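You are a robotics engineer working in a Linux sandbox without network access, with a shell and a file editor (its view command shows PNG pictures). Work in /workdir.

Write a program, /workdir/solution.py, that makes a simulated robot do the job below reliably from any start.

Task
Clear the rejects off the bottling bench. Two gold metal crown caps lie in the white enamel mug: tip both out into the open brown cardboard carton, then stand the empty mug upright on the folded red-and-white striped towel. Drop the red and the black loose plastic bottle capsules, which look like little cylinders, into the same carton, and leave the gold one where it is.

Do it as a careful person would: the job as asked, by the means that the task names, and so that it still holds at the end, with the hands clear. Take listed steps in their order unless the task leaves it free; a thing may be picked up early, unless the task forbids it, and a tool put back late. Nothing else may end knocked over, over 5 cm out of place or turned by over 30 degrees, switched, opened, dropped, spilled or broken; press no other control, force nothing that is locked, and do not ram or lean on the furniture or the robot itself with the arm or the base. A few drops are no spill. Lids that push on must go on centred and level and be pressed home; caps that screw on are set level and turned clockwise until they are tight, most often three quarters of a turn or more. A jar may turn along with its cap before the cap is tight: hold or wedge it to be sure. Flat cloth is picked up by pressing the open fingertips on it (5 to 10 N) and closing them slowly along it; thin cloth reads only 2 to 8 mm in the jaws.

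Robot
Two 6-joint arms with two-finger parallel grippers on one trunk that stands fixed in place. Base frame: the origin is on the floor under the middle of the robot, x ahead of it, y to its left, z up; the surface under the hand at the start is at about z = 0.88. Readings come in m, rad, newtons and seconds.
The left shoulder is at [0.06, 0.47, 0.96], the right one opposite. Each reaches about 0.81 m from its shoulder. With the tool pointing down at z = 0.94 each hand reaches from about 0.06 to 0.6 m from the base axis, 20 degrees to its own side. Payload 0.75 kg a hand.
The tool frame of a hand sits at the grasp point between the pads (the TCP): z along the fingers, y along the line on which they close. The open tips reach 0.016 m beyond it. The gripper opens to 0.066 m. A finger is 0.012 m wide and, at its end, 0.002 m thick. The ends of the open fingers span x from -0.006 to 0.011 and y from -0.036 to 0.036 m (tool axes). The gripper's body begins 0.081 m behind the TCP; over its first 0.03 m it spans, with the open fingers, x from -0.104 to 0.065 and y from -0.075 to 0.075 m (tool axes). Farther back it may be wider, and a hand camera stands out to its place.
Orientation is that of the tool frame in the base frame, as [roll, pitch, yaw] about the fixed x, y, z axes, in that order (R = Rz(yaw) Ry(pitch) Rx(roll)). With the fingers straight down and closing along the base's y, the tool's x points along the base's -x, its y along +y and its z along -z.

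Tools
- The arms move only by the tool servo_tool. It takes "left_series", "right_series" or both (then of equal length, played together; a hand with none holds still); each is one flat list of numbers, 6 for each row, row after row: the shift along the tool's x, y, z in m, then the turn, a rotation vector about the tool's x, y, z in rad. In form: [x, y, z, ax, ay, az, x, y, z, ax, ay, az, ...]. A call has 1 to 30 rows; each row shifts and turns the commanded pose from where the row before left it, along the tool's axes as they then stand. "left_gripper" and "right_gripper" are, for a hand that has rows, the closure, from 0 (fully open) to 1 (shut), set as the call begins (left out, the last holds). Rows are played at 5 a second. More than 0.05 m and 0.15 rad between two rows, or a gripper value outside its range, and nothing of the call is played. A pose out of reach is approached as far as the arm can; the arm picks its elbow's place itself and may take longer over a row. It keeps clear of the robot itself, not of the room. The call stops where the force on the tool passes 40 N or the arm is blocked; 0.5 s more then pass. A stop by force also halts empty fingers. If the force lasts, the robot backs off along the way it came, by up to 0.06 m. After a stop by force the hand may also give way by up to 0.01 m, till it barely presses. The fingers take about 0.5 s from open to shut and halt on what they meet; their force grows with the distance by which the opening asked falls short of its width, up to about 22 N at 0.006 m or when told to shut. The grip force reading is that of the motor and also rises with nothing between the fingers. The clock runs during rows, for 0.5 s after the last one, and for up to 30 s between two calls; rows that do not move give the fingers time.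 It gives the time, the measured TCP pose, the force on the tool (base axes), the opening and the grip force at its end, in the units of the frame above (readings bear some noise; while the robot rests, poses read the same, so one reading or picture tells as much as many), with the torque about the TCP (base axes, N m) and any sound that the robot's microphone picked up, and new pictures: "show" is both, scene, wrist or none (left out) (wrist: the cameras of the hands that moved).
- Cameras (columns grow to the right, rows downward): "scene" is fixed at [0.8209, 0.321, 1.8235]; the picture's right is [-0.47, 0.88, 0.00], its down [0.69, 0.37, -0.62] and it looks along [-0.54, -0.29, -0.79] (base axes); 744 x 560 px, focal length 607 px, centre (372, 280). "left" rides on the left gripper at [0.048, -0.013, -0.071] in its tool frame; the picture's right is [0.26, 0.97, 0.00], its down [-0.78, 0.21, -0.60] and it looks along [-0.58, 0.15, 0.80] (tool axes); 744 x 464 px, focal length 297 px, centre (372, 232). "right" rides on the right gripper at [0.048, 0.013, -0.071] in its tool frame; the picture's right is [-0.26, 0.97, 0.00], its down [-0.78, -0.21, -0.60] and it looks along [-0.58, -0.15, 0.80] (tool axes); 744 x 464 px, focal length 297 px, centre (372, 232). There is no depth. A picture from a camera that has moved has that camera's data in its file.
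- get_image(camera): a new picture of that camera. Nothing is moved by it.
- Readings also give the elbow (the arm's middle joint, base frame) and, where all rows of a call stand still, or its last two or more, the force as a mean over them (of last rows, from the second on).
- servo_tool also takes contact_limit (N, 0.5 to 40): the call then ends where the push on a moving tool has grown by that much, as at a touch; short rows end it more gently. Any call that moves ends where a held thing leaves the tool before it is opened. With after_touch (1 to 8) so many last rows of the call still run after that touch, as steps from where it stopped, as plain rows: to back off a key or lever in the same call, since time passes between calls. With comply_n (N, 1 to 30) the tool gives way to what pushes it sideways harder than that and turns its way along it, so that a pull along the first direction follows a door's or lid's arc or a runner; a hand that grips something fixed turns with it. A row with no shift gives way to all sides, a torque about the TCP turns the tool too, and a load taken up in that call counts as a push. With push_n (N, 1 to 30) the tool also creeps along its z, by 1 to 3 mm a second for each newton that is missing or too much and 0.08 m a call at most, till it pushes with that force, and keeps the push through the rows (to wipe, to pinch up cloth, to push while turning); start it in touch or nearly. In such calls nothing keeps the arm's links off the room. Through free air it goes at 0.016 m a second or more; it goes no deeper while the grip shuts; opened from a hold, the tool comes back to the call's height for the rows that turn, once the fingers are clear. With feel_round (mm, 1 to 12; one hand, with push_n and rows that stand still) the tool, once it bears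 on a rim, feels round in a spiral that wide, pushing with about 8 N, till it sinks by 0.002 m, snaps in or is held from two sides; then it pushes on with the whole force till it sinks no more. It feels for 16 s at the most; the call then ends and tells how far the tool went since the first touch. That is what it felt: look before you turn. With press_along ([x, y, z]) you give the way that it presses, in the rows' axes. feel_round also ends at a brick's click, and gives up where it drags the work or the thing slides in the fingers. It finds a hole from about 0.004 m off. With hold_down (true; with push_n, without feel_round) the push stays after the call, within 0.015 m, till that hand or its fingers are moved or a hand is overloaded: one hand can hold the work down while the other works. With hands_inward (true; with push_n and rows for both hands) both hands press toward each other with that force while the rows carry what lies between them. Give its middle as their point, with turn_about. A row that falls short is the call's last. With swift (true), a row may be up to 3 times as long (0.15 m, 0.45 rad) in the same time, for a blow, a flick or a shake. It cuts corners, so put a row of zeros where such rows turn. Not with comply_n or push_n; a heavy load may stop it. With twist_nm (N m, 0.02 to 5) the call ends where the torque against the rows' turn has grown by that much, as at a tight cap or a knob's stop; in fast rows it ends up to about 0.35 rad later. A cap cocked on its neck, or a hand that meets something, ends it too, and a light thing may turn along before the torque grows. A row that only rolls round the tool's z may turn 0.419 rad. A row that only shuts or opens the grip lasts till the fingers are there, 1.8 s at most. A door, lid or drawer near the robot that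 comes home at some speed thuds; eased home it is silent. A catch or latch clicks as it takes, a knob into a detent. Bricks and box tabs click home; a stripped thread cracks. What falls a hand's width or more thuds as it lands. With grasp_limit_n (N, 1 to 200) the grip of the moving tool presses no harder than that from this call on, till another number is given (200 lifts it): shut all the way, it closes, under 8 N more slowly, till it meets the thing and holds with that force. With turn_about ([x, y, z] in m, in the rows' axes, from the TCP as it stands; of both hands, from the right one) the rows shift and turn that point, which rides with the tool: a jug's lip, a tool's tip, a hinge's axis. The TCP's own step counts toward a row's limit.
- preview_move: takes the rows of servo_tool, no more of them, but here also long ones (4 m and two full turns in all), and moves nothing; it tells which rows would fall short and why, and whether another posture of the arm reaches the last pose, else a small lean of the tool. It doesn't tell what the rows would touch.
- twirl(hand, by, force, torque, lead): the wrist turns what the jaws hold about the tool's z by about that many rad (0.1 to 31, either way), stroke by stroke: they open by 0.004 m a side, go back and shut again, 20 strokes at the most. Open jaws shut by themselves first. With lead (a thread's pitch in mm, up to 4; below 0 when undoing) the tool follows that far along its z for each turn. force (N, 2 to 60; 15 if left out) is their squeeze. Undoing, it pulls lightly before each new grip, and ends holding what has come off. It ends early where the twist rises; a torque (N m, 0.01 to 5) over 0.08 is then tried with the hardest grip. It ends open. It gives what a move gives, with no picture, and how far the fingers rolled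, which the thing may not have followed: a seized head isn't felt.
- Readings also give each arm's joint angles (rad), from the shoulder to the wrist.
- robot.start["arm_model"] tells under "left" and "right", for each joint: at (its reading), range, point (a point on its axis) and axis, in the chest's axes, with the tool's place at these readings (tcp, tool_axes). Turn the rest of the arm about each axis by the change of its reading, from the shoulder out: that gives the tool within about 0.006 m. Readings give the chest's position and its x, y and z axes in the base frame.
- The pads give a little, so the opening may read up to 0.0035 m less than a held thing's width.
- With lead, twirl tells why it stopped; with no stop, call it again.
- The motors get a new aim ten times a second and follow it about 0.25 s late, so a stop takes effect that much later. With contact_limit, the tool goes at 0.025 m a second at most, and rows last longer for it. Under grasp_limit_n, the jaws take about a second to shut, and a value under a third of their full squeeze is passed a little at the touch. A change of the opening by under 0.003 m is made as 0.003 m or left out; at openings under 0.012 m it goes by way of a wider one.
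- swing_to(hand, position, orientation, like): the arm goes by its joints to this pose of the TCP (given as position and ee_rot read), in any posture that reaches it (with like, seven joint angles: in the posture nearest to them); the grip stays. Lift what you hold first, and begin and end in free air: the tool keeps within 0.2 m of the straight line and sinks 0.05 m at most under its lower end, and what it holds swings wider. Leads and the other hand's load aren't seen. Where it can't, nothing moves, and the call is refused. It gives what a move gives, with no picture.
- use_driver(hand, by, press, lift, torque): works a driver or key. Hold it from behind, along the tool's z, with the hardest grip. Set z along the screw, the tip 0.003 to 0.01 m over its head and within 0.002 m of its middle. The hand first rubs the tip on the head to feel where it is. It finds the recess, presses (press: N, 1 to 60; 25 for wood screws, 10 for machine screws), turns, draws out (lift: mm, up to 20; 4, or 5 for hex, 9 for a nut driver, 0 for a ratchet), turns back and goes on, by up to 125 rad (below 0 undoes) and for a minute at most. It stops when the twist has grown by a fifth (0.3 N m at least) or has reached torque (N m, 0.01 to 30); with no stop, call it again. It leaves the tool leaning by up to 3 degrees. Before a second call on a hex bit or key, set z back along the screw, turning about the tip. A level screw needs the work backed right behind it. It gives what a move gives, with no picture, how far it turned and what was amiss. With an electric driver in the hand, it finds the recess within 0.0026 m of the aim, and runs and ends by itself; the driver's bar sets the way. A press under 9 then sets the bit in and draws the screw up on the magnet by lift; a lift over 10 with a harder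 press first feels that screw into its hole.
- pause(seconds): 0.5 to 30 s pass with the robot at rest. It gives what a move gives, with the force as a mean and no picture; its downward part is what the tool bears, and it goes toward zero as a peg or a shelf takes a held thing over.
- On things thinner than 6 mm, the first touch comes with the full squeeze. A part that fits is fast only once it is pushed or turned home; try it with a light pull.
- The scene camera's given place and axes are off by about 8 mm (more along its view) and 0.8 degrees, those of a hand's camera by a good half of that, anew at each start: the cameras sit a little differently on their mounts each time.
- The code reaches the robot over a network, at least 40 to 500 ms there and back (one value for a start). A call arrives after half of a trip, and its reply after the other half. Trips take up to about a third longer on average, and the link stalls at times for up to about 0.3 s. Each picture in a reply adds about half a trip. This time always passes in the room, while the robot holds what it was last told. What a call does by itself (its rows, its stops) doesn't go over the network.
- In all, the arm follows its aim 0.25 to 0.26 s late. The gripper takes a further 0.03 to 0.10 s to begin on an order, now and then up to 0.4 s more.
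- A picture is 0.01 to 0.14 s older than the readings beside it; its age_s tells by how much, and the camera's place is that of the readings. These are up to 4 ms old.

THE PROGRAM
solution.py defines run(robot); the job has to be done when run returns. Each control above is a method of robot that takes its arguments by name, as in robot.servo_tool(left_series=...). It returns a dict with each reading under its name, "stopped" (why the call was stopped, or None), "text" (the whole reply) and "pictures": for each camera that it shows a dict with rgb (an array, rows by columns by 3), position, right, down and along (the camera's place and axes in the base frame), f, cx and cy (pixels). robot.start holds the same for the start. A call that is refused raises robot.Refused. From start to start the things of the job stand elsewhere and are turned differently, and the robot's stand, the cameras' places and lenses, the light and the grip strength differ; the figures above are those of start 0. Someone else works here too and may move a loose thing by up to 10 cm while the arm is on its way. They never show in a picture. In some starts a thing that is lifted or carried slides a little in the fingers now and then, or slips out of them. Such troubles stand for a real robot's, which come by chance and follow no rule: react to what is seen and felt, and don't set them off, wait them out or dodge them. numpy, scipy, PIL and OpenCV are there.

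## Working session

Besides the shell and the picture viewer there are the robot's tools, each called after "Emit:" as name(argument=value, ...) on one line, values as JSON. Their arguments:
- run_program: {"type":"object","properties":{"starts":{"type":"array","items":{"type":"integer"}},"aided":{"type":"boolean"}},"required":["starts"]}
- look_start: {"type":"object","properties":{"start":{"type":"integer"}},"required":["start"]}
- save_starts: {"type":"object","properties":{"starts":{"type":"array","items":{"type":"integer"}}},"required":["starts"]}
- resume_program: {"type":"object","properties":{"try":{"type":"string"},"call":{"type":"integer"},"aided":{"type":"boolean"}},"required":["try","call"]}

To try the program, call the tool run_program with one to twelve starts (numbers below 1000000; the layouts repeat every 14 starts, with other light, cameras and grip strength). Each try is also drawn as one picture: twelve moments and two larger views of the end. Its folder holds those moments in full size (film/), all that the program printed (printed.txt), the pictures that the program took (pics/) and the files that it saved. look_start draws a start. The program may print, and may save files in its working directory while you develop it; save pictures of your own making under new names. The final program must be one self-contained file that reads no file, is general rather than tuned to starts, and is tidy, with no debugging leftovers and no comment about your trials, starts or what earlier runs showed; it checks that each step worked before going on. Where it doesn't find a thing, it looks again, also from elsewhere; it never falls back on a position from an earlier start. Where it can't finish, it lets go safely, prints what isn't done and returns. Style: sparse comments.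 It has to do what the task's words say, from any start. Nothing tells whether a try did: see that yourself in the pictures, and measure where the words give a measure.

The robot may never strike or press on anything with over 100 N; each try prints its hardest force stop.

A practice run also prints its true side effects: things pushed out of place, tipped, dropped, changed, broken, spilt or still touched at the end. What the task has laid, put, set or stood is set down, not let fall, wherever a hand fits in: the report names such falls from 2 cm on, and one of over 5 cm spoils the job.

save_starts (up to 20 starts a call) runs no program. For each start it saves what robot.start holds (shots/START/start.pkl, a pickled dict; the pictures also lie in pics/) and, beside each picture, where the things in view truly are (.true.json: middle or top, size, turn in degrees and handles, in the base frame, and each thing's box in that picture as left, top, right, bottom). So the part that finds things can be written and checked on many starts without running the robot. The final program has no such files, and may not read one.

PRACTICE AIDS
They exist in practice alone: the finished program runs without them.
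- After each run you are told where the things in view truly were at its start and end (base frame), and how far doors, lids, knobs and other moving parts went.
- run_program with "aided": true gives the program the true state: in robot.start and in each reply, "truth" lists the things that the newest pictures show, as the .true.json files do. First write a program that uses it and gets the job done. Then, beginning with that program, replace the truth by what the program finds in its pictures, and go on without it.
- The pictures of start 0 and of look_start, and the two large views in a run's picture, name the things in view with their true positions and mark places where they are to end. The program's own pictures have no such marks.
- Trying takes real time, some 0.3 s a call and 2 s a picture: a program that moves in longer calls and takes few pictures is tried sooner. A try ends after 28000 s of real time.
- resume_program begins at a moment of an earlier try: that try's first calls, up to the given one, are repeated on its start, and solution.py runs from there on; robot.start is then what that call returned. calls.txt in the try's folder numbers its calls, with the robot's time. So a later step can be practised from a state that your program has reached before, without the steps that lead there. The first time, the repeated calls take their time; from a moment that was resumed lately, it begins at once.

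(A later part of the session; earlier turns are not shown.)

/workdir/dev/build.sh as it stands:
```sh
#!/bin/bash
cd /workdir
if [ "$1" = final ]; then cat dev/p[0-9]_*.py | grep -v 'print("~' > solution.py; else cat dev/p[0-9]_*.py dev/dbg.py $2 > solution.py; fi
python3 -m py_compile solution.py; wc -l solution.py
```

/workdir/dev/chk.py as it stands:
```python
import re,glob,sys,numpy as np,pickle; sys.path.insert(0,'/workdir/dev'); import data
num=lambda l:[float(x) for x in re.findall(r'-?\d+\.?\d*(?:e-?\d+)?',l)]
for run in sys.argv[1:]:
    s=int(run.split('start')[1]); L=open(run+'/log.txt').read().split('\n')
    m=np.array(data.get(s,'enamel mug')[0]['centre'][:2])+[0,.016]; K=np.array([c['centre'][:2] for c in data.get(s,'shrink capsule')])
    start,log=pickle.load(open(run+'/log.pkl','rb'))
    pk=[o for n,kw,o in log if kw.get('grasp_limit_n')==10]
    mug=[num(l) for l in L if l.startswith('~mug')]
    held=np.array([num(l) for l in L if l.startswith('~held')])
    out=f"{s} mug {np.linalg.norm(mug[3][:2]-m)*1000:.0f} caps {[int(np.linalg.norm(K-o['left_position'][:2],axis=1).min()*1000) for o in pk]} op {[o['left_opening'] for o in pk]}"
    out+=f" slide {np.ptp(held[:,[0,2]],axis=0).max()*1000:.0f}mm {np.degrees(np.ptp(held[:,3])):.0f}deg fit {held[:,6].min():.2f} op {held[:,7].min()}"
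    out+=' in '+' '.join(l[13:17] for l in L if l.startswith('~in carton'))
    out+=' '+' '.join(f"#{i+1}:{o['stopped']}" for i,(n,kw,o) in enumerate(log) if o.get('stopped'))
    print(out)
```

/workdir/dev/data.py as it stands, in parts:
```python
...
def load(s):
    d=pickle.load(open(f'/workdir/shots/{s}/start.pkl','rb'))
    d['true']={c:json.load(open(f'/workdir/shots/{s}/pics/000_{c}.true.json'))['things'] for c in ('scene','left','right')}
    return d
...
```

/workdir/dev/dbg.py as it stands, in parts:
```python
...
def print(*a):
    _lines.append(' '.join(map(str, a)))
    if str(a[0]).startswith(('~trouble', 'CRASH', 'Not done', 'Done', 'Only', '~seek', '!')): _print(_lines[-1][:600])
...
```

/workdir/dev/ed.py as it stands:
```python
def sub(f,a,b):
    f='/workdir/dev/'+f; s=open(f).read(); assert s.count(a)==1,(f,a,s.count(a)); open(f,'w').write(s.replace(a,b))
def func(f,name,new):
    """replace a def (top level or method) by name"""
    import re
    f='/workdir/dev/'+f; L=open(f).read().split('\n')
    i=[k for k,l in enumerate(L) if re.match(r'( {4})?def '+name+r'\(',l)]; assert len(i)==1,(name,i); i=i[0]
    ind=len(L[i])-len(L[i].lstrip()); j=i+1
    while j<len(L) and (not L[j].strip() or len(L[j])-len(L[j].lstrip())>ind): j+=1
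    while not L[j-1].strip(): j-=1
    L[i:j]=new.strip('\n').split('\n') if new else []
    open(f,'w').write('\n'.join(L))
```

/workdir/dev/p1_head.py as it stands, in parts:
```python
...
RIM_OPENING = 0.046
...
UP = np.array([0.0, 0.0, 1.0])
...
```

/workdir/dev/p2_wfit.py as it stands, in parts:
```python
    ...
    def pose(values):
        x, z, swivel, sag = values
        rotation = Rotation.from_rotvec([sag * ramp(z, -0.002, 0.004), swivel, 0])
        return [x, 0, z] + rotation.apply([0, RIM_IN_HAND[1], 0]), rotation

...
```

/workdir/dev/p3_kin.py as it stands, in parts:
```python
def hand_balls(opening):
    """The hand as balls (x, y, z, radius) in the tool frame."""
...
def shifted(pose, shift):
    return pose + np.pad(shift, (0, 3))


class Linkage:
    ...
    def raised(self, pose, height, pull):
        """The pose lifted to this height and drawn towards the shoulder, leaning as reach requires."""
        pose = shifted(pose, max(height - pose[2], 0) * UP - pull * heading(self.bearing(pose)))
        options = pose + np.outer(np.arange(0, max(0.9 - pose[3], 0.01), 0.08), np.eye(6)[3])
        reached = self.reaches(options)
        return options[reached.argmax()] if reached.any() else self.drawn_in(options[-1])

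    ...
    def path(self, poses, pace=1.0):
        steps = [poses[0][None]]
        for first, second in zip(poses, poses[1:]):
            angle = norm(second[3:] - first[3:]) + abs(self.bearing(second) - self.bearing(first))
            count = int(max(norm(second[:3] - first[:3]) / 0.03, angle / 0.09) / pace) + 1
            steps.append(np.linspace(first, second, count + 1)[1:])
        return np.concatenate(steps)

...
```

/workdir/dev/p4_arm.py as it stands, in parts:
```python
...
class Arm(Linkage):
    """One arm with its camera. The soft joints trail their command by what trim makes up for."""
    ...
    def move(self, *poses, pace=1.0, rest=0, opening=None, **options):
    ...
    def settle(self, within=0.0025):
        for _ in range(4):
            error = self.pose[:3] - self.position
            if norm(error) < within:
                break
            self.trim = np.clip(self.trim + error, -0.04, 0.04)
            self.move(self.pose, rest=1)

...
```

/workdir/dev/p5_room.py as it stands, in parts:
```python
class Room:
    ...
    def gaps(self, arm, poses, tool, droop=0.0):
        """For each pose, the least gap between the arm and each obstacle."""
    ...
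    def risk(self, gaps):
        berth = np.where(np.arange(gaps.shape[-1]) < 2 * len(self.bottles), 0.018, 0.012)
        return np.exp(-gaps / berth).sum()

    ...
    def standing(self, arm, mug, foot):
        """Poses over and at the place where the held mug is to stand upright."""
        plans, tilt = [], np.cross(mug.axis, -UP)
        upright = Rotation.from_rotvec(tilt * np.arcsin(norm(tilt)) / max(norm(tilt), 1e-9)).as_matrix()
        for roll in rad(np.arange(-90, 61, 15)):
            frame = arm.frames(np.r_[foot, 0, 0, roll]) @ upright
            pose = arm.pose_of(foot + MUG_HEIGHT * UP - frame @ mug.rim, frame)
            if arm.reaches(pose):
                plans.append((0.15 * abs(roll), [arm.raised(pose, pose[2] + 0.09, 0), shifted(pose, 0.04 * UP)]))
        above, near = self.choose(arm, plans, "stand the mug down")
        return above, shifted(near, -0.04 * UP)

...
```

Emit:
run_program(starts=[205,212,213,214,215,216])

```text
start 205: the program ran to its end; ended at 204 s after 111 calls; force stops 0; side effects: none; picture: runs/019_start205/film.png
truly, at the start (base frame, m): enamel mug middle [0.45, -0.271, 0.92], turned -90.0 degrees; empty waste carton middle [0.428, -0.042, 0.935], turned 83.0 degrees; crown cap middle [0.45, -0.239, 0.887], turned -90.0 degrees; folded tea towel middle [0.452, -0.556, 0.888], turned 140.0 degrees; shrink capsule middle [0.475, 0.28, 0.905], turned -34.0 degrees; shrink capsule middle [0.535, 0.266, 0.905], turned -78.0 degrees; corked bottle middle [0.64, 0.474, 1.03], turned -90.0 degrees; new cork middle [0.632, 0.579, 0.908], turned -34.0 degrees; juice bottle middle [0.64, -0.276, 0.995], turned -90.0 degrees; new cork middle [0.632, 0.624, 0.908], turned -87.0 degrees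; shrink capsule middle [0.64, 0.314, 0.905], turned -90.0 degrees
truly, at the end (base frame, m): enamel mug middle [0.437, -0.558, 0.937], turned -167.0 degrees; empty waste carton middle [0.428, -0.042, 0.935], turned 83.0 degrees; crown cap middle [0.389, -0.118, 0.887], turned -11.0 degrees; crown cap middle [0.42, -0.082, 0.887], turned -149.0 degrees; folded tea towel middle [0.452, -0.556, 0.888], turned 140.0 degrees; shrink capsule middle [0.416, 0.013, 0.902], turned 23.0 degrees; shrink capsule middle [0.455, -0.132, 0.902], turned 35.0 degrees; corked bottle middle [0.64, 0.474, 1.03], turned -90.0 degrees; house wine bottle middle [0.63, 0.774, 1.03], turned -90.0 degrees
truly, parts that move: cloths drawer slides from 0 (shut) to 315 (open) mm: 0 at the start, 0 to 0 on the way, 0 at the end; ribbon drawer slides from 0 (shut) to 315 (open) mm: 0 at the start, 0 to 0 on the way, 0 at the end; sprung label roller slides from 0 (shut) to 22 (open) mm: -0 at the start, -0 to -0 on the way, -0 at the end; labeller roller arm turns from 0 (shut) to 52 (open) degrees: 0 at the start, 0 to 0 on the way, 0 at the end; labeller turntable turns from 0 (shut) to 360 (open) degrees: 0 at the start, 0 to 0 on the way, 0 at the end; bottle labeller crank turns from 0 (shut) to 360 (open) degrees: 0 at the start, 0 to 0 on the way, 0 at the end
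Done.

start 212: the program ran to its end; ended at 234 s after 121 calls; force stops 0; side effects: none; picture: runs/019_start212/film.png
truly, at the start (base frame, m): enamel mug middle [0.383, -0.165, 0.92], turned -90.0 degrees; empty waste carton middle [0.394, 0.025, 0.935], turned 176.0 degrees; crown cap middle [0.383, -0.133, 0.887], turned -90.0 degrees; crown cap middle [0.383, -0.167, 0.887], turned -90.0 degrees; folded tea towel middle [0.39, -0.468, 0.888], turned 176.0 degrees; shrink capsule middle [0.352, 0.327, 0.905], turned 123.0 degrees; shrink capsule middle [0.417, 0.249, 0.905], turned -9.0 degrees; corked bottle middle [0.573, 0.58, 1.03], turned -90.0 degrees; shrink capsule middle [0.573, 0.42, 0.905], turned -90.0 degrees; corked bottle middle [0.558, 0.25, 1.03], turned -90.0 degrees; wooden box lid middle [0.573, -0.5, 0.885], turned -90.0 degrees; new cork middle [0.565, 0.685, 0.908], turned -34.0 degrees; juice bottle middle [0.573, -0.17, 0.995], turned -90.0 degrees
truly, at the end (base frame, m): enamel mug middle [0.381, -0.467, 0.937], turned -151.0 degrees; empty waste carton middle [0.394, 0.025, 0.935], turned 177.0 degrees; crown cap middle [0.456, 0.02, 0.887], turned 118.0 degrees; crown cap middle [0.357, 0.006, 0.887], turned -46.0 degrees; folded tea towel middle [0.39, -0.468, 0.888], turned 176.0 degrees; shrink capsule middle [0.386, 0.027, 0.909], turned 99.0 degrees; shrink capsule middle [0.311, 0.083, 0.902], turned 49.0 degrees; corked bottle middle [0.573, 0.58, 1.03], turned -90.0 degrees; wooden box lid middle [0.573, -0.5, 0.885], turned -90.0 degrees; shrink capsule middle [0.573, 0.42, 0.905], turned -90.0 degrees; wooden box lid middle [0.563, -0.81, 0.905], turned -89.0 degrees; wooden box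 lid middle [0.563, -0.81, 0.895], turned -91.0 degrees; wooden box lid middle [0.563, -0.81, 0.885], turned -89.0 degrees
truly, parts that move: cloths drawer slides from 0 (shut) to 315 (open) mm: 0 at the start, 0 to 0 on the way, 0 at the end; stoppers drawer slides from 0 (shut) to 315 (open) mm: 0 at the start, 0 to 0 on the way, 0 at the end; ribbon drawer slides from 0 (shut) to 315 (open) mm: 0 at the start, 0 to 0 on the way, 0 at the end; sprung label roller slides from 0 (shut) to 22 (open) mm: -0 at the start, -0 to -0 on the way, -0 at the end
Done.

start 213: the program ran to its end; ended at 253 s after 120 calls; force stops 0; side effects: none; picture: runs/019_start213/film.png
truly, at the start (base frame, m): enamel mug middle [0.4, -0.183, 0.92], turned -90.0 degrees; empty waste carton middle [0.52, 0.069, 0.935], turned 168.0 degrees; crown cap middle [0.4, -0.151, 0.887], turned -90.0 degrees; folded tea towel middle [0.346, -0.461, 0.888], turned 41.0 degrees; shrink capsule middle [0.378, 0.236, 0.905], turned -104.0 degrees; shrink capsule middle [0.41, 0.321, 0.905], turned 47.0 degrees; corked bottle middle [0.59, 0.562, 1.03], turned -90.0 degrees; shrink capsule middle [0.59, 0.402, 0.905], turned -90.0 degrees; wooden box lid middle [0.59, -0.518, 0.885], turned -90.0 degrees; corked bottle middle [0.575, 0.232, 1.03], turned -90.0 degrees; new cork middle [0.582, 0.667, 0.908], turned -34.0 degrees; new cork middle [0.582, 0.712, 0.908], turned -87.0 degrees; juice bottle middle [0.59, -0.188, 0.995], turned -90.0 degrees
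truly, at the end (base frame, m): enamel mug middle [0.336, -0.479, 0.937], turned -155.0 degrees; empty waste carton middle [0.52, 0.069, 0.935], turned 168.0 degrees; crown cap middle [0.504, 0.032, 0.887], turned 69.0 degrees; folded tea towel middle [0.346, -0.461, 0.888], turned 41.0 degrees; shrink capsule middle [0.492, 0.086, 0.902], turned -155.0 degrees; shrink capsule middle [0.582, -0.004, 0.908], turned 54.0 degrees; corked bottle middle [0.59, 0.562, 1.03], turned -90.0 degrees; wooden box lid middle [0.59, -0.518, 0.885], turned -90.0 degrees; stoppers drawer middle [0.445, -0.69, 0.745], slid to 0.0 (shut 0.0, open 0.315); shrink capsule middle [0.59, 0.402, 0.905], turned -90.0 degrees
truly, parts that move: corks drawer slides from 0 (shut) to 315 (open) mm: 0 at the start, 0 to 0 on the way, 0 at the end; stoppers drawer slides from 0 (shut) to 315 (open) mm: 0 at the start, 0 to 0 on the way, 0 at the end; sprung label roller slides from 0 (shut) to 22 (open) mm: -0 at the start, -0 to -0 on the way, -0 at the end; labeller roller arm turns from 0 (shut) to 52 (open) degrees: 0 at the start, 0 to 0 on the way, 0 at the end; labeller turntable turns from 0 (shut) to 360 (open) degrees: 0 at the start, 0 to 0 on the way, 0 at the end; bottle labeller crank turns from 0 (shut) to 360 (open) degrees: 0 at the start, 0 to 0 on the way, 0 at the end
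Done.

start 214: the program ran to its end; ended at 167 s after 100 calls; force stops 0; side effects: none; picture: runs/019_start214/film.png
truly, at the start (base frame, m): enamel mug middle [0.45, -0.171, 0.92], turned -90.0 degrees; empty waste carton middle [0.365, 0.07, 0.935], turned 86.0 degrees; crown cap middle [0.45, -0.139, 0.887], turned -90.0 degrees; crown cap middle [0.45, -0.173, 0.887], turned -90.0 degrees; folded tea towel middle [0.446, -0.424, 0.888], turned -151.0 degrees; shrink capsule middle [0.387, 0.257, 0.905], turned -52.0 degrees; shrink capsule middle [0.5, 0.428, 0.905], turned 145.0 degrees; corked bottle middle [0.64, 0.574, 1.03], turned -90.0 degrees; shrink capsule middle [0.64, 0.414, 0.905], turned -90.0 degrees; corked bottle middle [0.625, 0.244, 1.03], turned -90.0 degrees; wooden box lid middle [0.64, -0.506, 0.885], turned -90.0 degrees
truly, at the end (base frame, m): enamel mug middle [0.439, -0.437, 0.937], turned -146.0 degrees; empty waste carton middle [0.365, 0.07, 0.935], turned 86.0 degrees; crown cap middle [0.36, 0.029, 0.887], turned 62.0 degrees; crown cap middle [0.362, 0.085, 0.887], turned 167.0 degrees; folded tea towel middle [0.446, -0.424, 0.888], turned -151.0 degrees; shrink capsule middle [0.329, 0.046, 0.902], turned -49.0 degrees; shrink capsule middle [0.368, 0.155, 0.902], turned 21.0 degrees; corked bottle middle [0.64, 0.574, 1.03], turned -90.0 degrees
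truly, parts that move: stoppers drawer slides from 0 (shut) to 315 (open) mm: 0 at the start, 0 to 0 on the way, 0 at the end; sprung label roller slides from 0 (shut) to 22 (open) mm: -0 at the start, -0 to -0 on the way, -0 at the end; labeller roller arm turns from 0 (shut) to 52 (open) degrees: 0 at the start, 0 to 0 on the way, 0 at the end
Done.

start 215: the program ran to its end; ended at 203 s after 110 calls; force stops 0; side effects: none; picture: runs/019_start215/film.png
truly, at the start (base frame, m): enamel mug middle [0.512, -0.215, 0.92], turned -90.0 degrees; empty waste carton middle [0.445, 0.067, 0.935], turned -19.0 degrees; crown cap middle [0.512, -0.183, 0.887], turned -90.0 degrees; folded tea towel middle [0.485, -0.454, 0.888], turned 95.0 degrees; shrink capsule middle [0.508, 0.335, 0.905], turned -14.0 degrees; shrink capsule middle [0.542, 0.257, 0.905], turned -162.0 degrees; corked bottle middle [0.702, 0.53, 1.03], turned -90.0 degrees
truly, at the end (base frame, m): enamel mug middle [0.477, -0.472, 0.937], turned -148.0 degrees; empty waste carton middle [0.445, 0.067, 0.935], turned -19.0 degrees; crown cap middle [0.488, 0.103, 0.887], turned 134.0 degrees; crown cap middle [0.44, 0.089, 0.887], turned -88.0 degrees; folded tea towel middle [0.485, -0.454, 0.888], turned 95.0 degrees; shrink capsule middle [0.444, 0.03, 0.902], turned -4.0 degrees; shrink capsule middle [0.369, 0.1, 0.902], turned -127.0 degrees
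truly, parts that move: cloths drawer slides from 0 (shut) to 315 (open) mm: 0 at the start, 0 to 0 on the way, 0 at the end; bottle labeller crank turns from 0 (shut) to 360 (open) degrees: 0 at the start, 0 to 0 on the way, 0 at the end; ribbon drawer slides from 0 (shut) to 315 (open) mm: 0 at the start, 0 to 0 on the way, 0 at the end; sprung label roller slides from 0 (shut) to 22 (open) mm: -0 at the start, -0 to -0 on the way, -0 at the end; labeller roller arm turns from 0 (shut) to 52 (open) degrees: 0 at the start, 0 to 0 on the way, 0 at the end; corks drawer slides from 0 (shut) to 315 (open) mm: 0 at the start, 0 to 0 on the way, 0 at the end; labeller turntable turns from 0 (shut) to 360 (open) degrees: 0 at the start, 0 to 0 on the way, 0 at the end
Done.

start 216: the program ran to its end; ended at 166 s after 106 calls; force stops 0; side effects: none; picture: runs/019_start216/film.png
truly, at the start (base frame, m): enamel mug middle [0.458, -0.115, 0.92], turned -90.0 degrees; empty waste carton middle [0.372, 0.158, 0.935], turned 135.0 degrees; crown cap middle [0.458, -0.083, 0.887], turned -90.0 degrees; crown cap middle [0.458, -0.117, 0.887], turned -90.0 degrees; folded tea towel middle [0.399, -0.411, 0.888], turned -44.0 degrees; shrink capsule middle [0.421, 0.415, 0.905], turned -143.0 degrees; shrink capsule middle [0.473, 0.349, 0.905], turned -104.0 degrees; corked bottle middle [0.633, 0.3, 1.03], turned -90.0 degrees; corked bottle middle [0.648, 0.63, 1.03], turned -90.0 degrees; shrink capsule middle [0.648, 0.47, 0.905], turned -90.0 degrees; wooden box lid middle [0.648, -0.45, 0.885], turned -90.0 degrees
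truly, at the end (base frame, m): enamel mug middle [0.388, -0.418, 0.937], turned -143.0 degrees; empty waste carton middle [0.372, 0.158, 0.935], turned 135.0 degrees; crown cap middle [0.375, 0.083, 0.887], turned 12.0 degrees; crown cap middle [0.447, 0.094, 0.887], turned -10.0 degrees; folded tea towel middle [0.399, -0.411, 0.888], turned -44.0 degrees; shrink capsule middle [0.347, 0.187, 0.902], turned -138.0 degrees; shrink capsule middle [0.312, 0.224, 0.902], turned -137.0 degrees; corked bottle middle [0.648, 0.63, 1.03], turned -90.0 degrees; stoppers drawer middle [0.445, -0.59, 0.745], slid to 0.0 (shut 0.0, open 0.315)
truly, parts that move: stoppers drawer slides from 0 (shut) to 315 (open) mm: 0 at the start, 0 to 0 on the way, 0 at the end; bottle labeller crank turns from 0 (shut) to 360 (open) degrees: 0 at the start, 0 to 0 on the way, 0 at the end; sprung label roller slides from 0 (shut) to 22 (open) mm: -0 at the start, -0 to -0 on the way, -0 at the end; labeller roller arm turns from 0 (shut) to 52 (open) degrees: 0 at the start, 0 to 0 on the way, 0 at the end; labeller turntable turns from 0 (shut) to 360 (open) degrees: 0 at the start, 0 to 0 on the way, 0 at the end
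Done.
```

```bash
cd /workdir; python3 dev/chk.py runs/019*; grep -h "~held\|~lower" runs/019_start205/log.txt | cut -c1-90; grep -c . runs/019_start21[23]/log.txt; grep "~seek\|~trouble\|~caps\|~overlook" runs/019_start21[23]/log.txt | cut -c1-150
```

```text
205 mug 0 caps [3, 3] op [0.032, 0.0316] slide 8mm 6deg fit 0.69 op 0.0027 in 0.89 0.76 
212 mug 5 caps [3, 4] op [0.0314, 0.0314] slide 11mm 2deg fit 0.81 op 0.0022 in 0.87 0.62 
213 mug 5 caps [17, 9] op [0.0325, 0.0328] slide 1mm 1deg fit 0.81 op 0.0036 in 0.9, 0.74 
214 mug 3 caps [5, 6] op [0.0322, 0.0317] slide 1mm 2deg fit 0.78 op 0.0026 in 0.9, 0.7, 
215 mug 5 caps [3, 2] op [0.0319, 0.0315] slide 1mm 1deg fit 0.64 op 0.0034 in 0.74 0.66 
216 mug 2 caps [7, 6] op [0.032, 0.0325] slide 8mm 4deg fit 0.72 op 0.0024 in 0.9, 0.76 
~held [ 0.005 -0.04  -0.013] [ 0.017  0.    -1.   ] 0.89 0.0037
~held [ 0.003 -0.04  -0.021] [-0.016  0.    -1.   ] 0.93 0.0031
~held [ 0.002 -0.04  -0.015] [-0.095  0.    -0.995] 0.69 0.0027
~lower [-0.002 -0.     0.028] 3.25
~lower [-0.003 -0.     0.025] 3.15
~lower [-0.003 -0.     0.023] 3.35
~lower [-0.003 -0.     0.02 ] 4.09
~lower [-0.002  0.     0.018] 4.41
~lower [-0.002  0.     0.015] 4.31
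~lower [-0.002  0.     0.012] 5.42
~lower [-0.002 -0.     0.008] 5.18
~lower [-0.002 -0.     0.004] 4.94
~lower [-0.002  0.     0.001] 7.66
~lower [-0.001  0.001 -0.001] 14.89
runs/019_start212/log.txt:182
runs/019_start213/log.txt:179
runs/019_start212/log.txt:~overlook [0.431 0.112 1.12  0.262 0.    2.443] 1.0
runs/019_start212/log.txt:~caps [0.98, 0.98, 0.48, 0.44]
runs/019_start212/log.txt:~overlook [0.431 0.112 1.12  0.262 0.    2.443] 1.0
runs/019_start212/log.txt:~overlook [0.431 0.112 1.12  0.262 0.    2.443] 1.0
runs/019_start213/log.txt:~overlook [ 0.448  0.092  1.12   0.524  0.    -2.443] 1.0
runs/019_start213/log.txt:~caps [0.97, 0.93, 0.45, 0.43]
runs/019_start213/log.txt:~overlook [ 0.448  0.092  1.12   0.524  0.    -2.443] 1.0
runs/019_start213/log.txt:~overlook [ 0.448  0.092  1.12   0.524  0.    -2.443] 1.0
```

View /workdir/runs/019_start213/film.png

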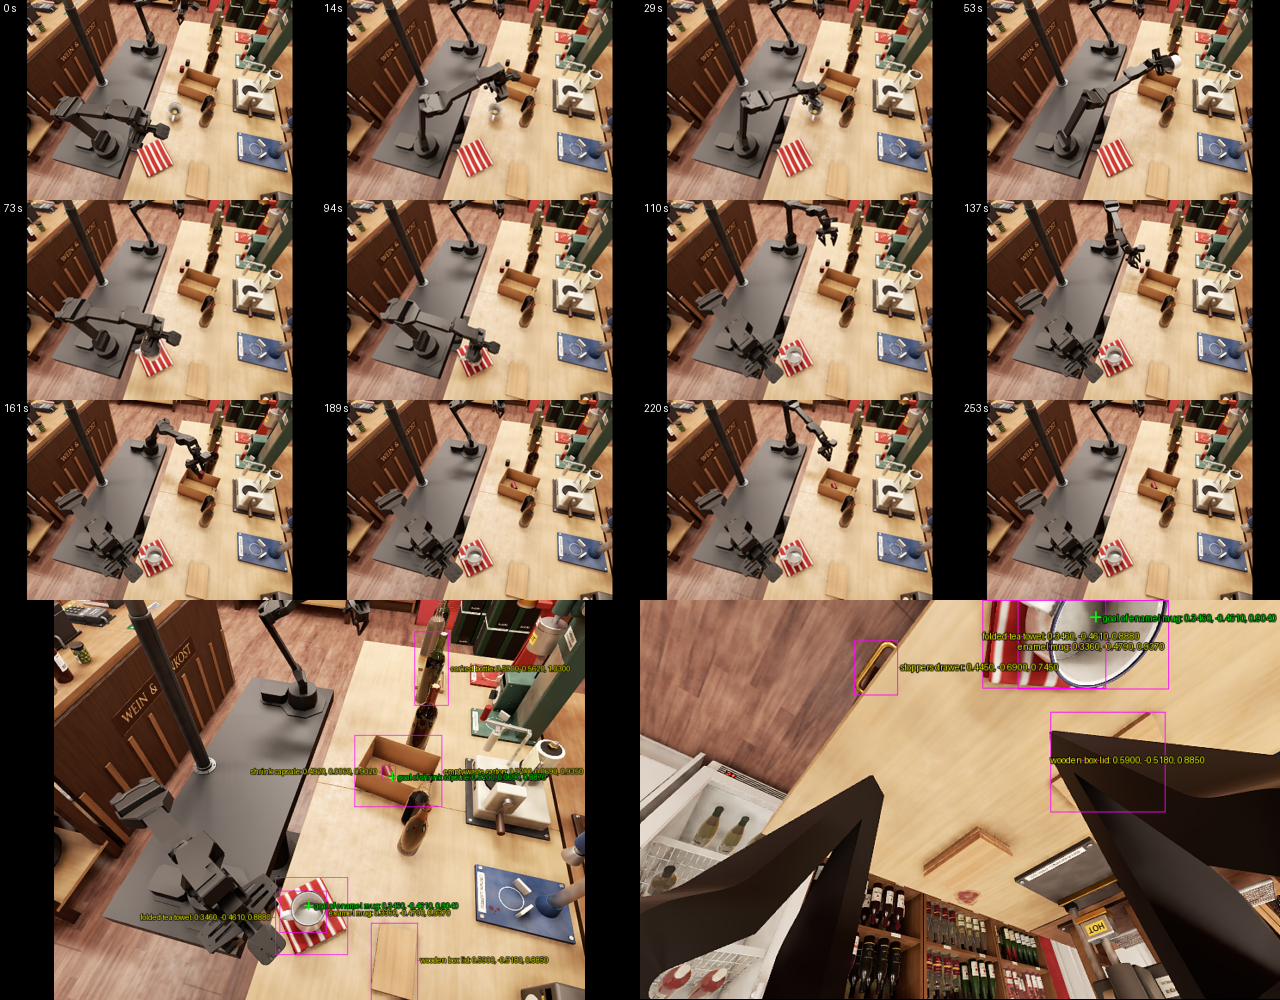

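```bash
cd /workdir; cat > dev/f4.py <<'E'


# ---- fault injection: shallow first grasp of the mug
_grip = Arm.grip
_n = []
def _shallow(self, opening, force=200):
    if self.side == 'right' and opening == 0 and len(_n) < 1:
        _n.append(1)
        self.move(shifted(self.pose, 0.022 * UP), rest=1)
        self.settle()
        print('!shallow')
    return _grip(self, opening, force)
Arm.grip = _shallow
E
dev/build.sh dev dev/f4.py
```

```text
1424 solution.py
```

Emit:
run_program(starts=[205,212,103], aided=true)

```text
start 205: the program ran to its end; ended at 246 s after 147 calls; force stops 0; side effects: none; picture: runs/020_start205/film.png
truly, at the start (base frame, m): enamel mug middle [0.45, -0.271, 0.92], turned -90.0 degrees; empty waste carton middle [0.428, -0.042, 0.935], turned 83.0 degrees; crown cap middle [0.45, -0.239, 0.887], turned -90.0 degrees; folded tea towel middle [0.452, -0.556, 0.888], turned 140.0 degrees; shrink capsule middle [0.475, 0.28, 0.905], turned -34.0 degrees; shrink capsule middle [0.535, 0.266, 0.905], turned -78.0 degrees; corked bottle middle [0.64, 0.474, 1.03], turned -90.0 degrees; new cork middle [0.632, 0.579, 0.908], turned -34.0 degrees; juice bottle middle [0.64, -0.276, 0.995], turned -90.0 degrees; new cork middle [0.632, 0.624, 0.908], turned -87.0 degrees; shrink capsule middle [0.64, 0.314, 0.905], turned -90.0 degrees
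truly, at the end (base frame, m): enamel mug middle [0.437, -0.553, 0.937], turned 170.0 degrees; empty waste carton middle [0.427, -0.039, 0.935], turned 83.0 degrees; crown cap middle [0.391, -0.055, 0.887], turned 124.0 degrees; crown cap middle [0.435, -0.068, 0.887], turned 167.0 degrees; folded tea towel middle [0.452, -0.556, 0.888], turned 140.0 degrees; shrink capsule middle [0.434, -0.025, 0.909], turned -62.0 degrees; shrink capsule middle [0.453, -0.13, 0.902], turned 36.0 degrees; corked bottle middle [0.64, 0.474, 1.03], turned -90.0 degrees; house wine bottle middle [0.63, 0.774, 1.03], turned -90.0 degrees
truly, parts that move: cloths drawer slides from 0 (shut) to 315 (open) mm: 0 at the start, 0 to 0 on the way, 0 at the end; ribbon drawer slides from 0 (shut) to 315 (open) mm: 0 at the start, 0 to 0 on the way, 0 at the end; sprung label roller slides from 0 (shut) to 22 (open) mm: -0 at the start, -0 to -0 on the way, -0 at the end; labeller roller arm turns from 0 (shut) to 52 (open) degrees: 0 at the start, 0 to 0 on the way, 0 at the end; labeller turntable turns from 0 (shut) to 360 (open) degrees: 0 at the start, 0 to 0 on the way, 0 at the end; bottle labeller crank turns from 0 (shut) to 360 (open) degrees: 0 at the start, 0 to 0 on the way, 0 at the end
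!shallow
Done.

start 212: the program ran to its end; ended at 274 s after 166 calls; force stops 0; side effects: none; picture: runs/020_start212/film.png
truly, at the start (base frame, m): enamel mug middle [0.383, -0.165, 0.92], turned -90.0 degrees; empty waste carton middle [0.394, 0.025, 0.935], turned 176.0 degrees; crown cap middle [0.383, -0.133, 0.887], turned -90.0 degrees; crown cap middle [0.383, -0.167, 0.887], turned -90.0 degrees; folded tea towel middle [0.39, -0.468, 0.888], turned 176.0 degrees; shrink capsule middle [0.352, 0.327, 0.905], turned 123.0 degrees; shrink capsule middle [0.417, 0.249, 0.905], turned -9.0 degrees; corked bottle middle [0.573, 0.58, 1.03], turned -90.0 degrees; shrink capsule middle [0.573, 0.42, 0.905], turned -90.0 degrees; corked bottle middle [0.558, 0.25, 1.03], turned -90.0 degrees; wooden box lid middle [0.573, -0.5, 0.885], turned -90.0 degrees; new cork middle [0.565, 0.685, 0.908], turned -34.0 degrees; juice bottle middle [0.573, -0.17, 0.995], turned -90.0 degrees
truly, at the end (base frame, m): enamel mug middle [0.377, -0.462, 0.937], turned -176.0 degrees; empty waste carton middle [0.394, 0.025, 0.935], turned 177.0 degrees; crown cap middle [0.392, -0.04, 0.887], turned -80.0 degrees; crown cap middle [0.335, 0.023, 0.887], turned -68.0 degrees; folded tea towel middle [0.39, -0.468, 0.888], turned 176.0 degrees; shrink capsule middle [0.384, 0.021, 0.909], turned 105.0 degrees; shrink capsule middle [0.371, 0.082, 0.902], turned -2.0 degrees; corked bottle middle [0.573, 0.58, 1.03], turned -90.0 degrees; wooden box lid middle [0.573, -0.5, 0.885], turned -90.0 degrees; shrink capsule middle [0.573, 0.42, 0.905], turned -90.0 degrees; wooden box lid middle [0.563, -0.81, 0.905], turned -89.0 degrees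; wooden box lid middle [0.563, -0.81, 0.895], turned -91.0 degrees; wooden box lid middle [0.563, -0.81, 0.885], turned -89.0 degrees
truly, parts that move: cloths drawer slides from 0 (shut) to 315 (open) mm: 0 at the start, 0 to 0 on the way, 0 at the end; stoppers drawer slides from 0 (shut) to 315 (open) mm: 0 at the start, 0 to 0 on the way, 0 at the end; ribbon drawer slides from 0 (shut) to 315 (open) mm: 0 at the start, 0 to 0 on the way, 0 at the end; sprung label roller slides from 0 (shut) to 22 (open) mm: -0 at the start, -0 to -0 on the way, -0 at the end
!shallow
Done.

start 103: the program ran to its end; ended at 212 s after 148 calls; force stops 0; side effects: none; picture: runs/020_start103/film.png
truly, at the start (base frame, m): enamel mug middle [0.512, -0.215, 0.92], turned -90.0 degrees; empty waste carton middle [0.445, 0.067, 0.935], turned -19.0 degrees; crown cap middle [0.512, -0.183, 0.887], turned -90.0 degrees; folded tea towel middle [0.485, -0.454, 0.888], turned 95.0 degrees; shrink capsule middle [0.508, 0.335, 0.905], turned -14.0 degrees; shrink capsule middle [0.542, 0.257, 0.905], turned -162.0 degrees; corked bottle middle [0.702, 0.53, 1.03], turned -90.0 degrees
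truly, at the end (base frame, m): enamel mug middle [0.48, -0.466, 0.937], turned -151.0 degrees; empty waste carton middle [0.445, 0.067, 0.935], turned -19.0 degrees; crown cap middle [0.448, 0.058, 0.887], turned 76.0 degrees; crown cap middle [0.337, 0.043, 0.887], turned -57.0 degrees; folded tea towel middle [0.485, -0.454, 0.888], turned 95.0 degrees; shrink capsule middle [0.454, 0.119, 0.902], turned 30.0 degrees; shrink capsule middle [0.456, 0.065, 0.909], turned -118.0 degrees
truly, parts that move: cloths drawer slides from 0 (shut) to 315 (open) mm: 0 at the start, 0 to 0 on the way, 0 at the end; bottle labeller crank turns from 0 (shut) to 360 (open) degrees: 0 at the start, 0 to 0 on the way, 0 at the end; ribbon drawer slides from 0 (shut) to 315 (open) mm: 0 at the start, 0 to 0 on the way, 0 at the end; sprung label roller slides from 0 (shut) to 22 (open) mm: -0 at the start, -0 to -0 on the way, -0 at the end; labeller roller arm turns from 0 (shut) to 52 (open) degrees: 0 at the start, 0 to 0 on the way, 0 at the end; labeller turntable turns from 0 (shut) to 360 (open) degrees: 0 at the start, 0 to 0 on the way, 0 at the end
!shallow
Done.
```

```bash
cd /workdir; python3 - <<'E'
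import pickle,numpy as np
for r in ('020_start205','020_start212'):
    st,log=pickle.load(open(f'runs/{r}/log.pkl','rb'))
    last={}
    for i,(n,kw,o) in enumerate(log,1):
        T=o.get('truth') or []
        T=T['things'] if isinstance(T,dict) else T
        for t in T:
            if t['name'] in('empty waste carton','enamel mug') and i<75:
                c=(tuple(t['centre']),t.get('turn_deg',t.get('turn')))
                if last.get(t['name'])!=c: print(r[-3:],i,t['name'],c); last[t['name']]=c
E
sed -n '/!shallow/,$p' runs/020_start205/log.txt | grep -v "~lower" | head -50 | cut -c1-130
```

```text
205 1 enamel mug ((0.45, -0.271, 0.92), None)
205 1 empty waste carton ((0.428, -0.042, 0.935), None)
205 17 enamel mug ((0.448, -0.271, 0.92), None)
205 18 enamel mug ((0.438, -0.262, 0.969), None)
205 21 enamel mug ((0.438, -0.262, 0.97), None)
205 22 enamel mug ((0.438, -0.268, 1.016), None)
205 25 enamel mug ((0.44, -0.265, 0.975), None)
205 26 enamel mug ((0.439, -0.266, 0.949), None)
205 27 enamel mug ((0.438, -0.266, 0.945), None)
205 28 enamel mug ((0.439, -0.266, 0.942), None)
205 29 enamel mug ((0.438, -0.266, 0.938), None)
205 30 enamel mug ((0.439, -0.266, 0.935), None)
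205 31 enamel mug ((0.439, -0.265, 0.933), None)
205 32 enamel mug ((0.439, -0.266, 0.927), None)
205 33 enamel mug ((0.439, -0.266, 0.924), None)
205 34 enamel mug ((0.44, -0.267, 0.922), None)
205 35 enamel mug ((0.441, -0.267, 0.92), None)
205 38 empty waste carton ((0.427, -0.039, 0.935), None)
205 52 enamel mug ((0.437, -0.268, 0.963), None)
205 53 enamel mug ((0.437, -0.268, 0.964), None)
205 55 enamel mug ((0.419, -0.083, 1.119), None)
205 56 enamel mug ((0.445, -0.009, 1.107), None)
205 57 enamel mug ((0.484, 0.028, 1.084), None)
205 58 enamel mug ((0.483, 0.026, 1.08), None)
205 59 enamel mug ((0.482, 0.024, 1.102), None)
205 61 enamel mug ((0.464, -0.009, 1.222), None)
205 62 enamel mug ((0.44, -0.016, 1.15), None)
205 65 enamel mug ((0.432, -0.56, 1.063), None)
205 66 enamel mug ((0.433, -0.56, 1.063), None)
205 68 enamel mug ((0.433, -0.56, 1.064), None)
205 70 enamel mug ((0.434, -0.561, 1.025), None)
205 71 enamel mug ((0.437, -0.556, 0.99), None)
205 72 enamel mug ((0.437, -0.555, 0.964), None)
205 73 enamel mug ((0.436, -0.555, 0.96), None)
205 74 enamel mug ((0.436, -0.555, 0.957), None)
212 1 enamel mug ((0.383, -0.165, 0.92), None)
212 1 empty waste carton ((0.394, 0.025, 0.935), None)
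212 23 enamel mug ((0.381, -0.162, 0.98), None)
212 24 enamel mug ((0.381, -0.162, 0.981), None)
212 27 enamel mug ((0.375, -0.16, 1.025), None)
212 28 enamel mug ((0.375, -0.16, 1.024), None)
212 30 enamel mug ((0.376, -0.158, 0.981), None)
212 31 enamel mug ((0.376, -0.163, 0.967), None)
212 32 enamel mug ((0.374, -0.166, 0.968), None)
212 33 enamel mug ((0.375, -0.164, 0.977), None)
212 34 enamel mug ((0.377, -0.163, 0.956), None)
212 35 enamel mug ((0.377, -0.163, 0.954), None)
212 36 enamel mug ((0.377, -0.163, 0.949), None)
212 37 enamel mug ((0.377, -0.163, 0.946), None)
212 38 enamel mug ((0.377, -0.164, 0.942), None)
212 39 enamel mug ((0.377, -0.164, 0.939), None)
212 40 enamel mug ((0.377, -0.164, 0.936), None)
212 41 enamel mug ((0.377, -0.164, 0.933), None)
212 42 enamel mug ((0.377, -0.164, 0.93), None)
212 43 enamel mug ((0.377, -0.164, 0.926), None)
212 44 enamel mug ((0.378, -0.163, 0.924), None)
212 45 enamel mug ((0.377, -0.164, 0.92), None)
212 46 enamel mug ((0.378, -0.164, 0.92), None)
212 47 enamel mug ((0.377, -0.165, 0.92), None)
212 65 enamel mug ((0.373, -0.165, 0.921), None)
212 66 enamel mug ((0.372, -0.166, 0.977), None)
212 67 enamel mug ((0.372, -0.165, 0.978), None)
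212 69 enamel mug ((0.362, -0.003, 1.145), None)
212 70 enamel mug ((0.379, 0.059, 1.122), None)
212 71 enamel mug ((0.405, 0.12, 1.109), None)
212 72 enamel mug ((0.41, 0.117, 1.108), None)
212 74 enamel mug ((0.385, 0.086, 1.187), None)
!shallow
  #17 t=23.4 r n=6 p=[0.4197, -0.2277, 0.9661] F=[2.9, 2.8, -0.1] op=0.0068 q=[ 1.48 -0.01  1.38 -0.35]  
  #18 t=25.2 r n=6 p=[0.4214, -0.2264, 1.0264] F=[3.5, 2.4, -8.9] op=0.0051 q=[ 1.28 -0.01  1.61 -0.35]  
  #19 t=26.4 r n=3 p=[0.4213, -0.2262, 1.0267] F=[2.7, 1.5, -8.2] op=0.0051 q=[ 1.28 -0.01  1.61 -0.35]  
  #20 get_image {'camera': 'right'} 
~held [ 0.004 -0.039  0.016] [ 0.046 -0.243 -0.969] 0.97 0.0051
  #21 get_image {'camera': 'right'} 
~held [ 0.004 -0.039  0.016] [ 0.049 -0.25  -0.967] 0.98 0.0051
  #22 t=30.4 r n=13 p=[0.4324, -0.2129, 1.063] F=[-17.4, -13.2, -8.6] op=0.0051 q=[ 1.   -0.25  1.83  0.14]  
  #23 t=31.6 r n=3 p=[0.4326, -0.2128, 1.0632] F=[-15.2, -12.3, -8.3] op=0.0051 q=[ 1.   -0.25  1.83  0.14]  
  #24 get_image {'camera': 'right'} 
~held [ 0.004 -0.039  0.019] [ 0.049 -0.212 -0.976] 0.9 0.0051
  #25 t=33.2 r n=3 p=[0.4352, -0.2114, 1.023] F=[10.5, 9.3, 4.5] op=0.0051 q=[ 1.13 -0.21  1.7   0.16]  
  #26 t=35.0 r n=6 p=[0.4344, -0.2122, 0.9963] F=[11.4, 8.2, 3.8] op=0.0051 q=[ 1.22 -0.21  1.62  0.18]  
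  #27 t=36.2 r n=3 p=[0.4344, -0.2125, 0.9926] F=[10.6, 8.3, 3.6] op=0.0051 q=[ 1.23 -0.21  1.61  0.18]  
  #28 t=37.5 r n=3 p=[0.4345, -0.2123, 0.9899] F=[8.9, 7.8, 4.3] op=0.0051 q=[ 1.24 -0.21  1.6   0.19]  
  #29 t=38.7 r n=3 p=[0.4341, -0.2127, 0.9857] F=[9.2, 7.6, 2.6] op=0.0051 q=[ 1.26 -0.21  1.58  0.19]  
  #30 t=39.9 r n=3 p=[0.4346, -0.2122, 0.9829] F=[7.3, 6.1, 2.9] op=0.0051 q=[ 1.26 -0.21  1.57  0.19]  
  #31 t=41.1 r n=3 p=[0.4349, -0.2121, 0.9806] F=[5.7, 4.3, 3.5] op=0.0051 q=[ 1.27 -0.21  1.56  0.19]  
  #32 t=42.3 r n=3 p=[0.4344, -0.2127, 0.9755] F=[6.3, 6.2, 3.7] op=0.0051 q=[ 1.29 -0.21  1.54  0.2 ]  
  #33 t=43.5 r n=3 p=[0.4344, -0.2128, 0.9725] F=[5.2, 4.8, 4.4] op=0.0051 q=[ 1.3  -0.21  1.53  0.2 ]  
  #34 t=44.7 r n=3 p=[0.4342, -0.2127, 0.9686] F=[9.2, 7.5, 6.5] op=0.0051 q=[ 1.31 -0.21  1.52  0.2 ]  
  #35 t=45.9 r n=3 p=[0.4344, -0.2128, 0.9664] F=[7.3, 7.5, 7.5] op=0.0054 q=[ 1.32 -0.21  1.5   0.2 ]  
  #36 t=47.2 r n=3 p=[0.4342, -0.2129, 0.9653] F=[9.1, 9.9, 12.3] op=0.0051 q=[ 1.32 -0.21  1.5   0.2 ]  
  #37 t=48.0 r n=1 p=[0.4341, -0.2131, 0.9654] F=[-3.7, -1.9, -1.3] op=0.0051 q=[ 1.32 -0.21  1.5   0.2 ]  
  #38 t=50.0 r n=6 p=[0.4348, -0.2142, 0.9652] F=[2.6, 2.2, 1.6] op=0.0422 q=[ 1.33 -0.21  1.5   0.2 ]  
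  #39 t=51.6 r n=5 p=[0.4351, -0.2128, 1.0334] F=[-7.0, -5.9, -8.6] op=0.0422 q=[ 1.1  -0.21  1.74  0.15]  
  #40 t=53.3 r n=5 p=[0.4373, -0.2569, 1.1203] F=[0.0, 0.3, -7.2] op=0.066 q=[ 0.89 -0.01  1.94  0.  ]  
  #41 get_image {'camera': 'right'} 
~mug [ 0.454 -0.255  0.963] 0.86 0.9 [ 0.391 -0.267  1.195]
~handle [-0.5   -0.866  0.   ] gold 0.17348765063834864
~towel Box(xy=array([ 0.454, -0.255]), yaw=0.0, score=0.0) 0.079
  #42 t=55.5 r n=6 p=[0.4267, -0.2273, 1.0072] F=[11.9, 8.2, 4.4] op=0.066 q=[ 1.35 -0.01  1.52 -0.35]  
  #43 get_image {'camera': 'scene'} 
  #44 get_image {'camera': 'right'} 
~mug [ 0.45  -0.253  0.96 ] 0.82 0.97 [ 0.388 -0.257  1.081]
~close in [-0.004  0.002 -0.003] [-0.003 -0.002 -0.   ]
  #45 t=56.9 r n=2 p=[0.416, -0.2259, 0.9969] F=[17.1, 10.5, 2.1] op=0.066 q=[ 1.4  -0.01  1.49 -0.35]  
  #46 t=57.9 r n=2 p=[0.4168, -0.2256, 1.0023] F=[-1.8, -0.4, -7.6] op=0.066 q=[ 1.39 -0.01  1.51 -0.35]  
  #47 get_image {'camera': 'right'} 
~mug [ 0.45  -0.253  0.961] 0.96 [ 0.38  -0.256  1.077]
~close in [-0.  0.  0.] [ 0.003 -0.002  0.002]
  #48 t=59.7 r n=5 p=[0.4175, -0.2261, 0.9612] F=[0.3, 0.6, 6.1] op=0.0459 q=[ 1.52 -0.01  1.33 -0.35]  
  #49 t=60.7 r n=2 p=[0.4191, -0.2255, 0.9455] F=[0.9, 2.0, 6.1] op=0.0459 q=[ 1.55 -0.01  1.28 -0.35]  
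  #50 get_image {'camera': 'right'} 
~mug [ 0.448 -0.252  0.96 ] 0.95 [ 0.38  -0.257  1.018]
~close in [-0.001  0.001 -0.   ] [ 0.    -0.001 -0.001]
  #51 t=62.9 r n=6 p=[0.4198, -0.2264, 0.9451] F=[-8.0, -4.5, 3.1] op=0.0041 q=[ 1.55 -0.01  1.28 -0.35]  
  #52 t=64.8 r n=6 p=[0.4175, -0.2277, 0.9907] F=[2.1, 0.1, -8.9] op=0.0037 q=[ 1.41 -0.01  1.49 -0.35]  
  #53 t=66.0 r n=3 p=[0.4176, -0.2275, 0.9912] F=[1.4, 2.1, -8.6] op=0.0037 q=[ 1.41 -0.01  1.49 -0.35]  
```

```bash
cd /workdir; cat > /tmp/e.py <<'E'
import sys; sys.path.insert(0,'/workdir/dev')
from ed import *
sub('p5_room.py','''                plans.append((0.15 * abs(roll), [arm.raised(pose, pose[2] + 0.09, 0), shifted(pose, 0.04 * UP)]))
''','''                price = 0.15 * abs(roll) + 2 * self.risk(self.gaps(arm, pose[None], hand_balls(RIM_OPENING)))
                plans.append((price, [arm.raised(pose, pose[2] + 0.09, 0), shifted(pose, 0.04 * UP)]))
''')
E
python3 /tmp/e.py; dev/build.sh dev dev/f4.py
```

```text
1425 solution.py
```

Emit:
run_program(starts=[205], aided=true)

```text
start 205: the program ran to its end; ended at 286 s after 181 calls; force stops 0; side effects: none; picture: runs/021_start205/film.png
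truly, at the start (base frame, m): enamel mug middle [0.45, -0.271, 0.92], turned -90.0 degrees; empty waste carton middle [0.428, -0.042, 0.935], turned 83.0 degrees; crown cap middle [0.45, -0.239, 0.887], turned -90.0 degrees; folded tea towel middle [0.452, -0.556, 0.888], turned 140.0 degrees; shrink capsule middle [0.475, 0.28, 0.905], turned -34.0 degrees; shrink capsule middle [0.535, 0.266, 0.905], turned -78.0 degrees; corked bottle middle [0.64, 0.474, 1.03], turned -90.0 degrees; new cork middle [0.632, 0.579, 0.908], turned -34.0 degrees; juice bottle middle [0.64, -0.276, 0.995], turned -90.0 degrees; new cork middle [0.632, 0.624, 0.908], turned -87.0 degrees; shrink capsule middle [0.64, 0.314, 0.905], turned -90.0 degrees
truly, at the end (base frame, m): enamel mug middle [0.446, -0.568, 0.937], turned -118.0 degrees; empty waste carton middle [0.428, -0.042, 0.935], turned 83.0 degrees; crown cap middle [0.414, -0.138, 0.887], turned 32.0 degrees; crown cap middle [0.415, -0.031, 0.887], turned -44.0 degrees; folded tea towel middle [0.452, -0.556, 0.888], turned 140.0 degrees; shrink capsule middle [0.461, 0.012, 0.902], turned -40.0 degrees; shrink capsule middle [0.474, -0.093, 0.902], turned -141.0 degrees; corked bottle middle [0.64, 0.474, 1.03], turned -90.0 degrees; house wine bottle middle [0.63, 0.774, 1.03], turned -90.0 degrees
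truly, parts that move: cloths drawer slides from 0 (shut) to 315 (open) mm: 0 at the start, 0 to 0 on the way, 0 at the end; ribbon drawer slides from 0 (shut) to 315 (open) mm: 0 at the start, 0 to 0 on the way, 0 at the end; sprung label roller slides from 0 (shut) to 22 (open) mm: -0 at the start, -0 to -0 on the way, -0 at the end; labeller roller arm turns from 0 (shut) to 52 (open) degrees: 0 at the start, 0 to 0 on the way, 0 at the end; labeller turntable turns from 0 (shut) to 360 (open) degrees: 0 at the start, 0 to 0 on the way, 0 at the end; bottle labeller crank turns from 0 (shut) to 360 (open) degrees: 0 at the start, 0 to 0 on the way, 0 at the end
!shallow
Done.
```

```bash
cd /workdir; dev/build.sh dev
```

```text
1412 solution.py
```

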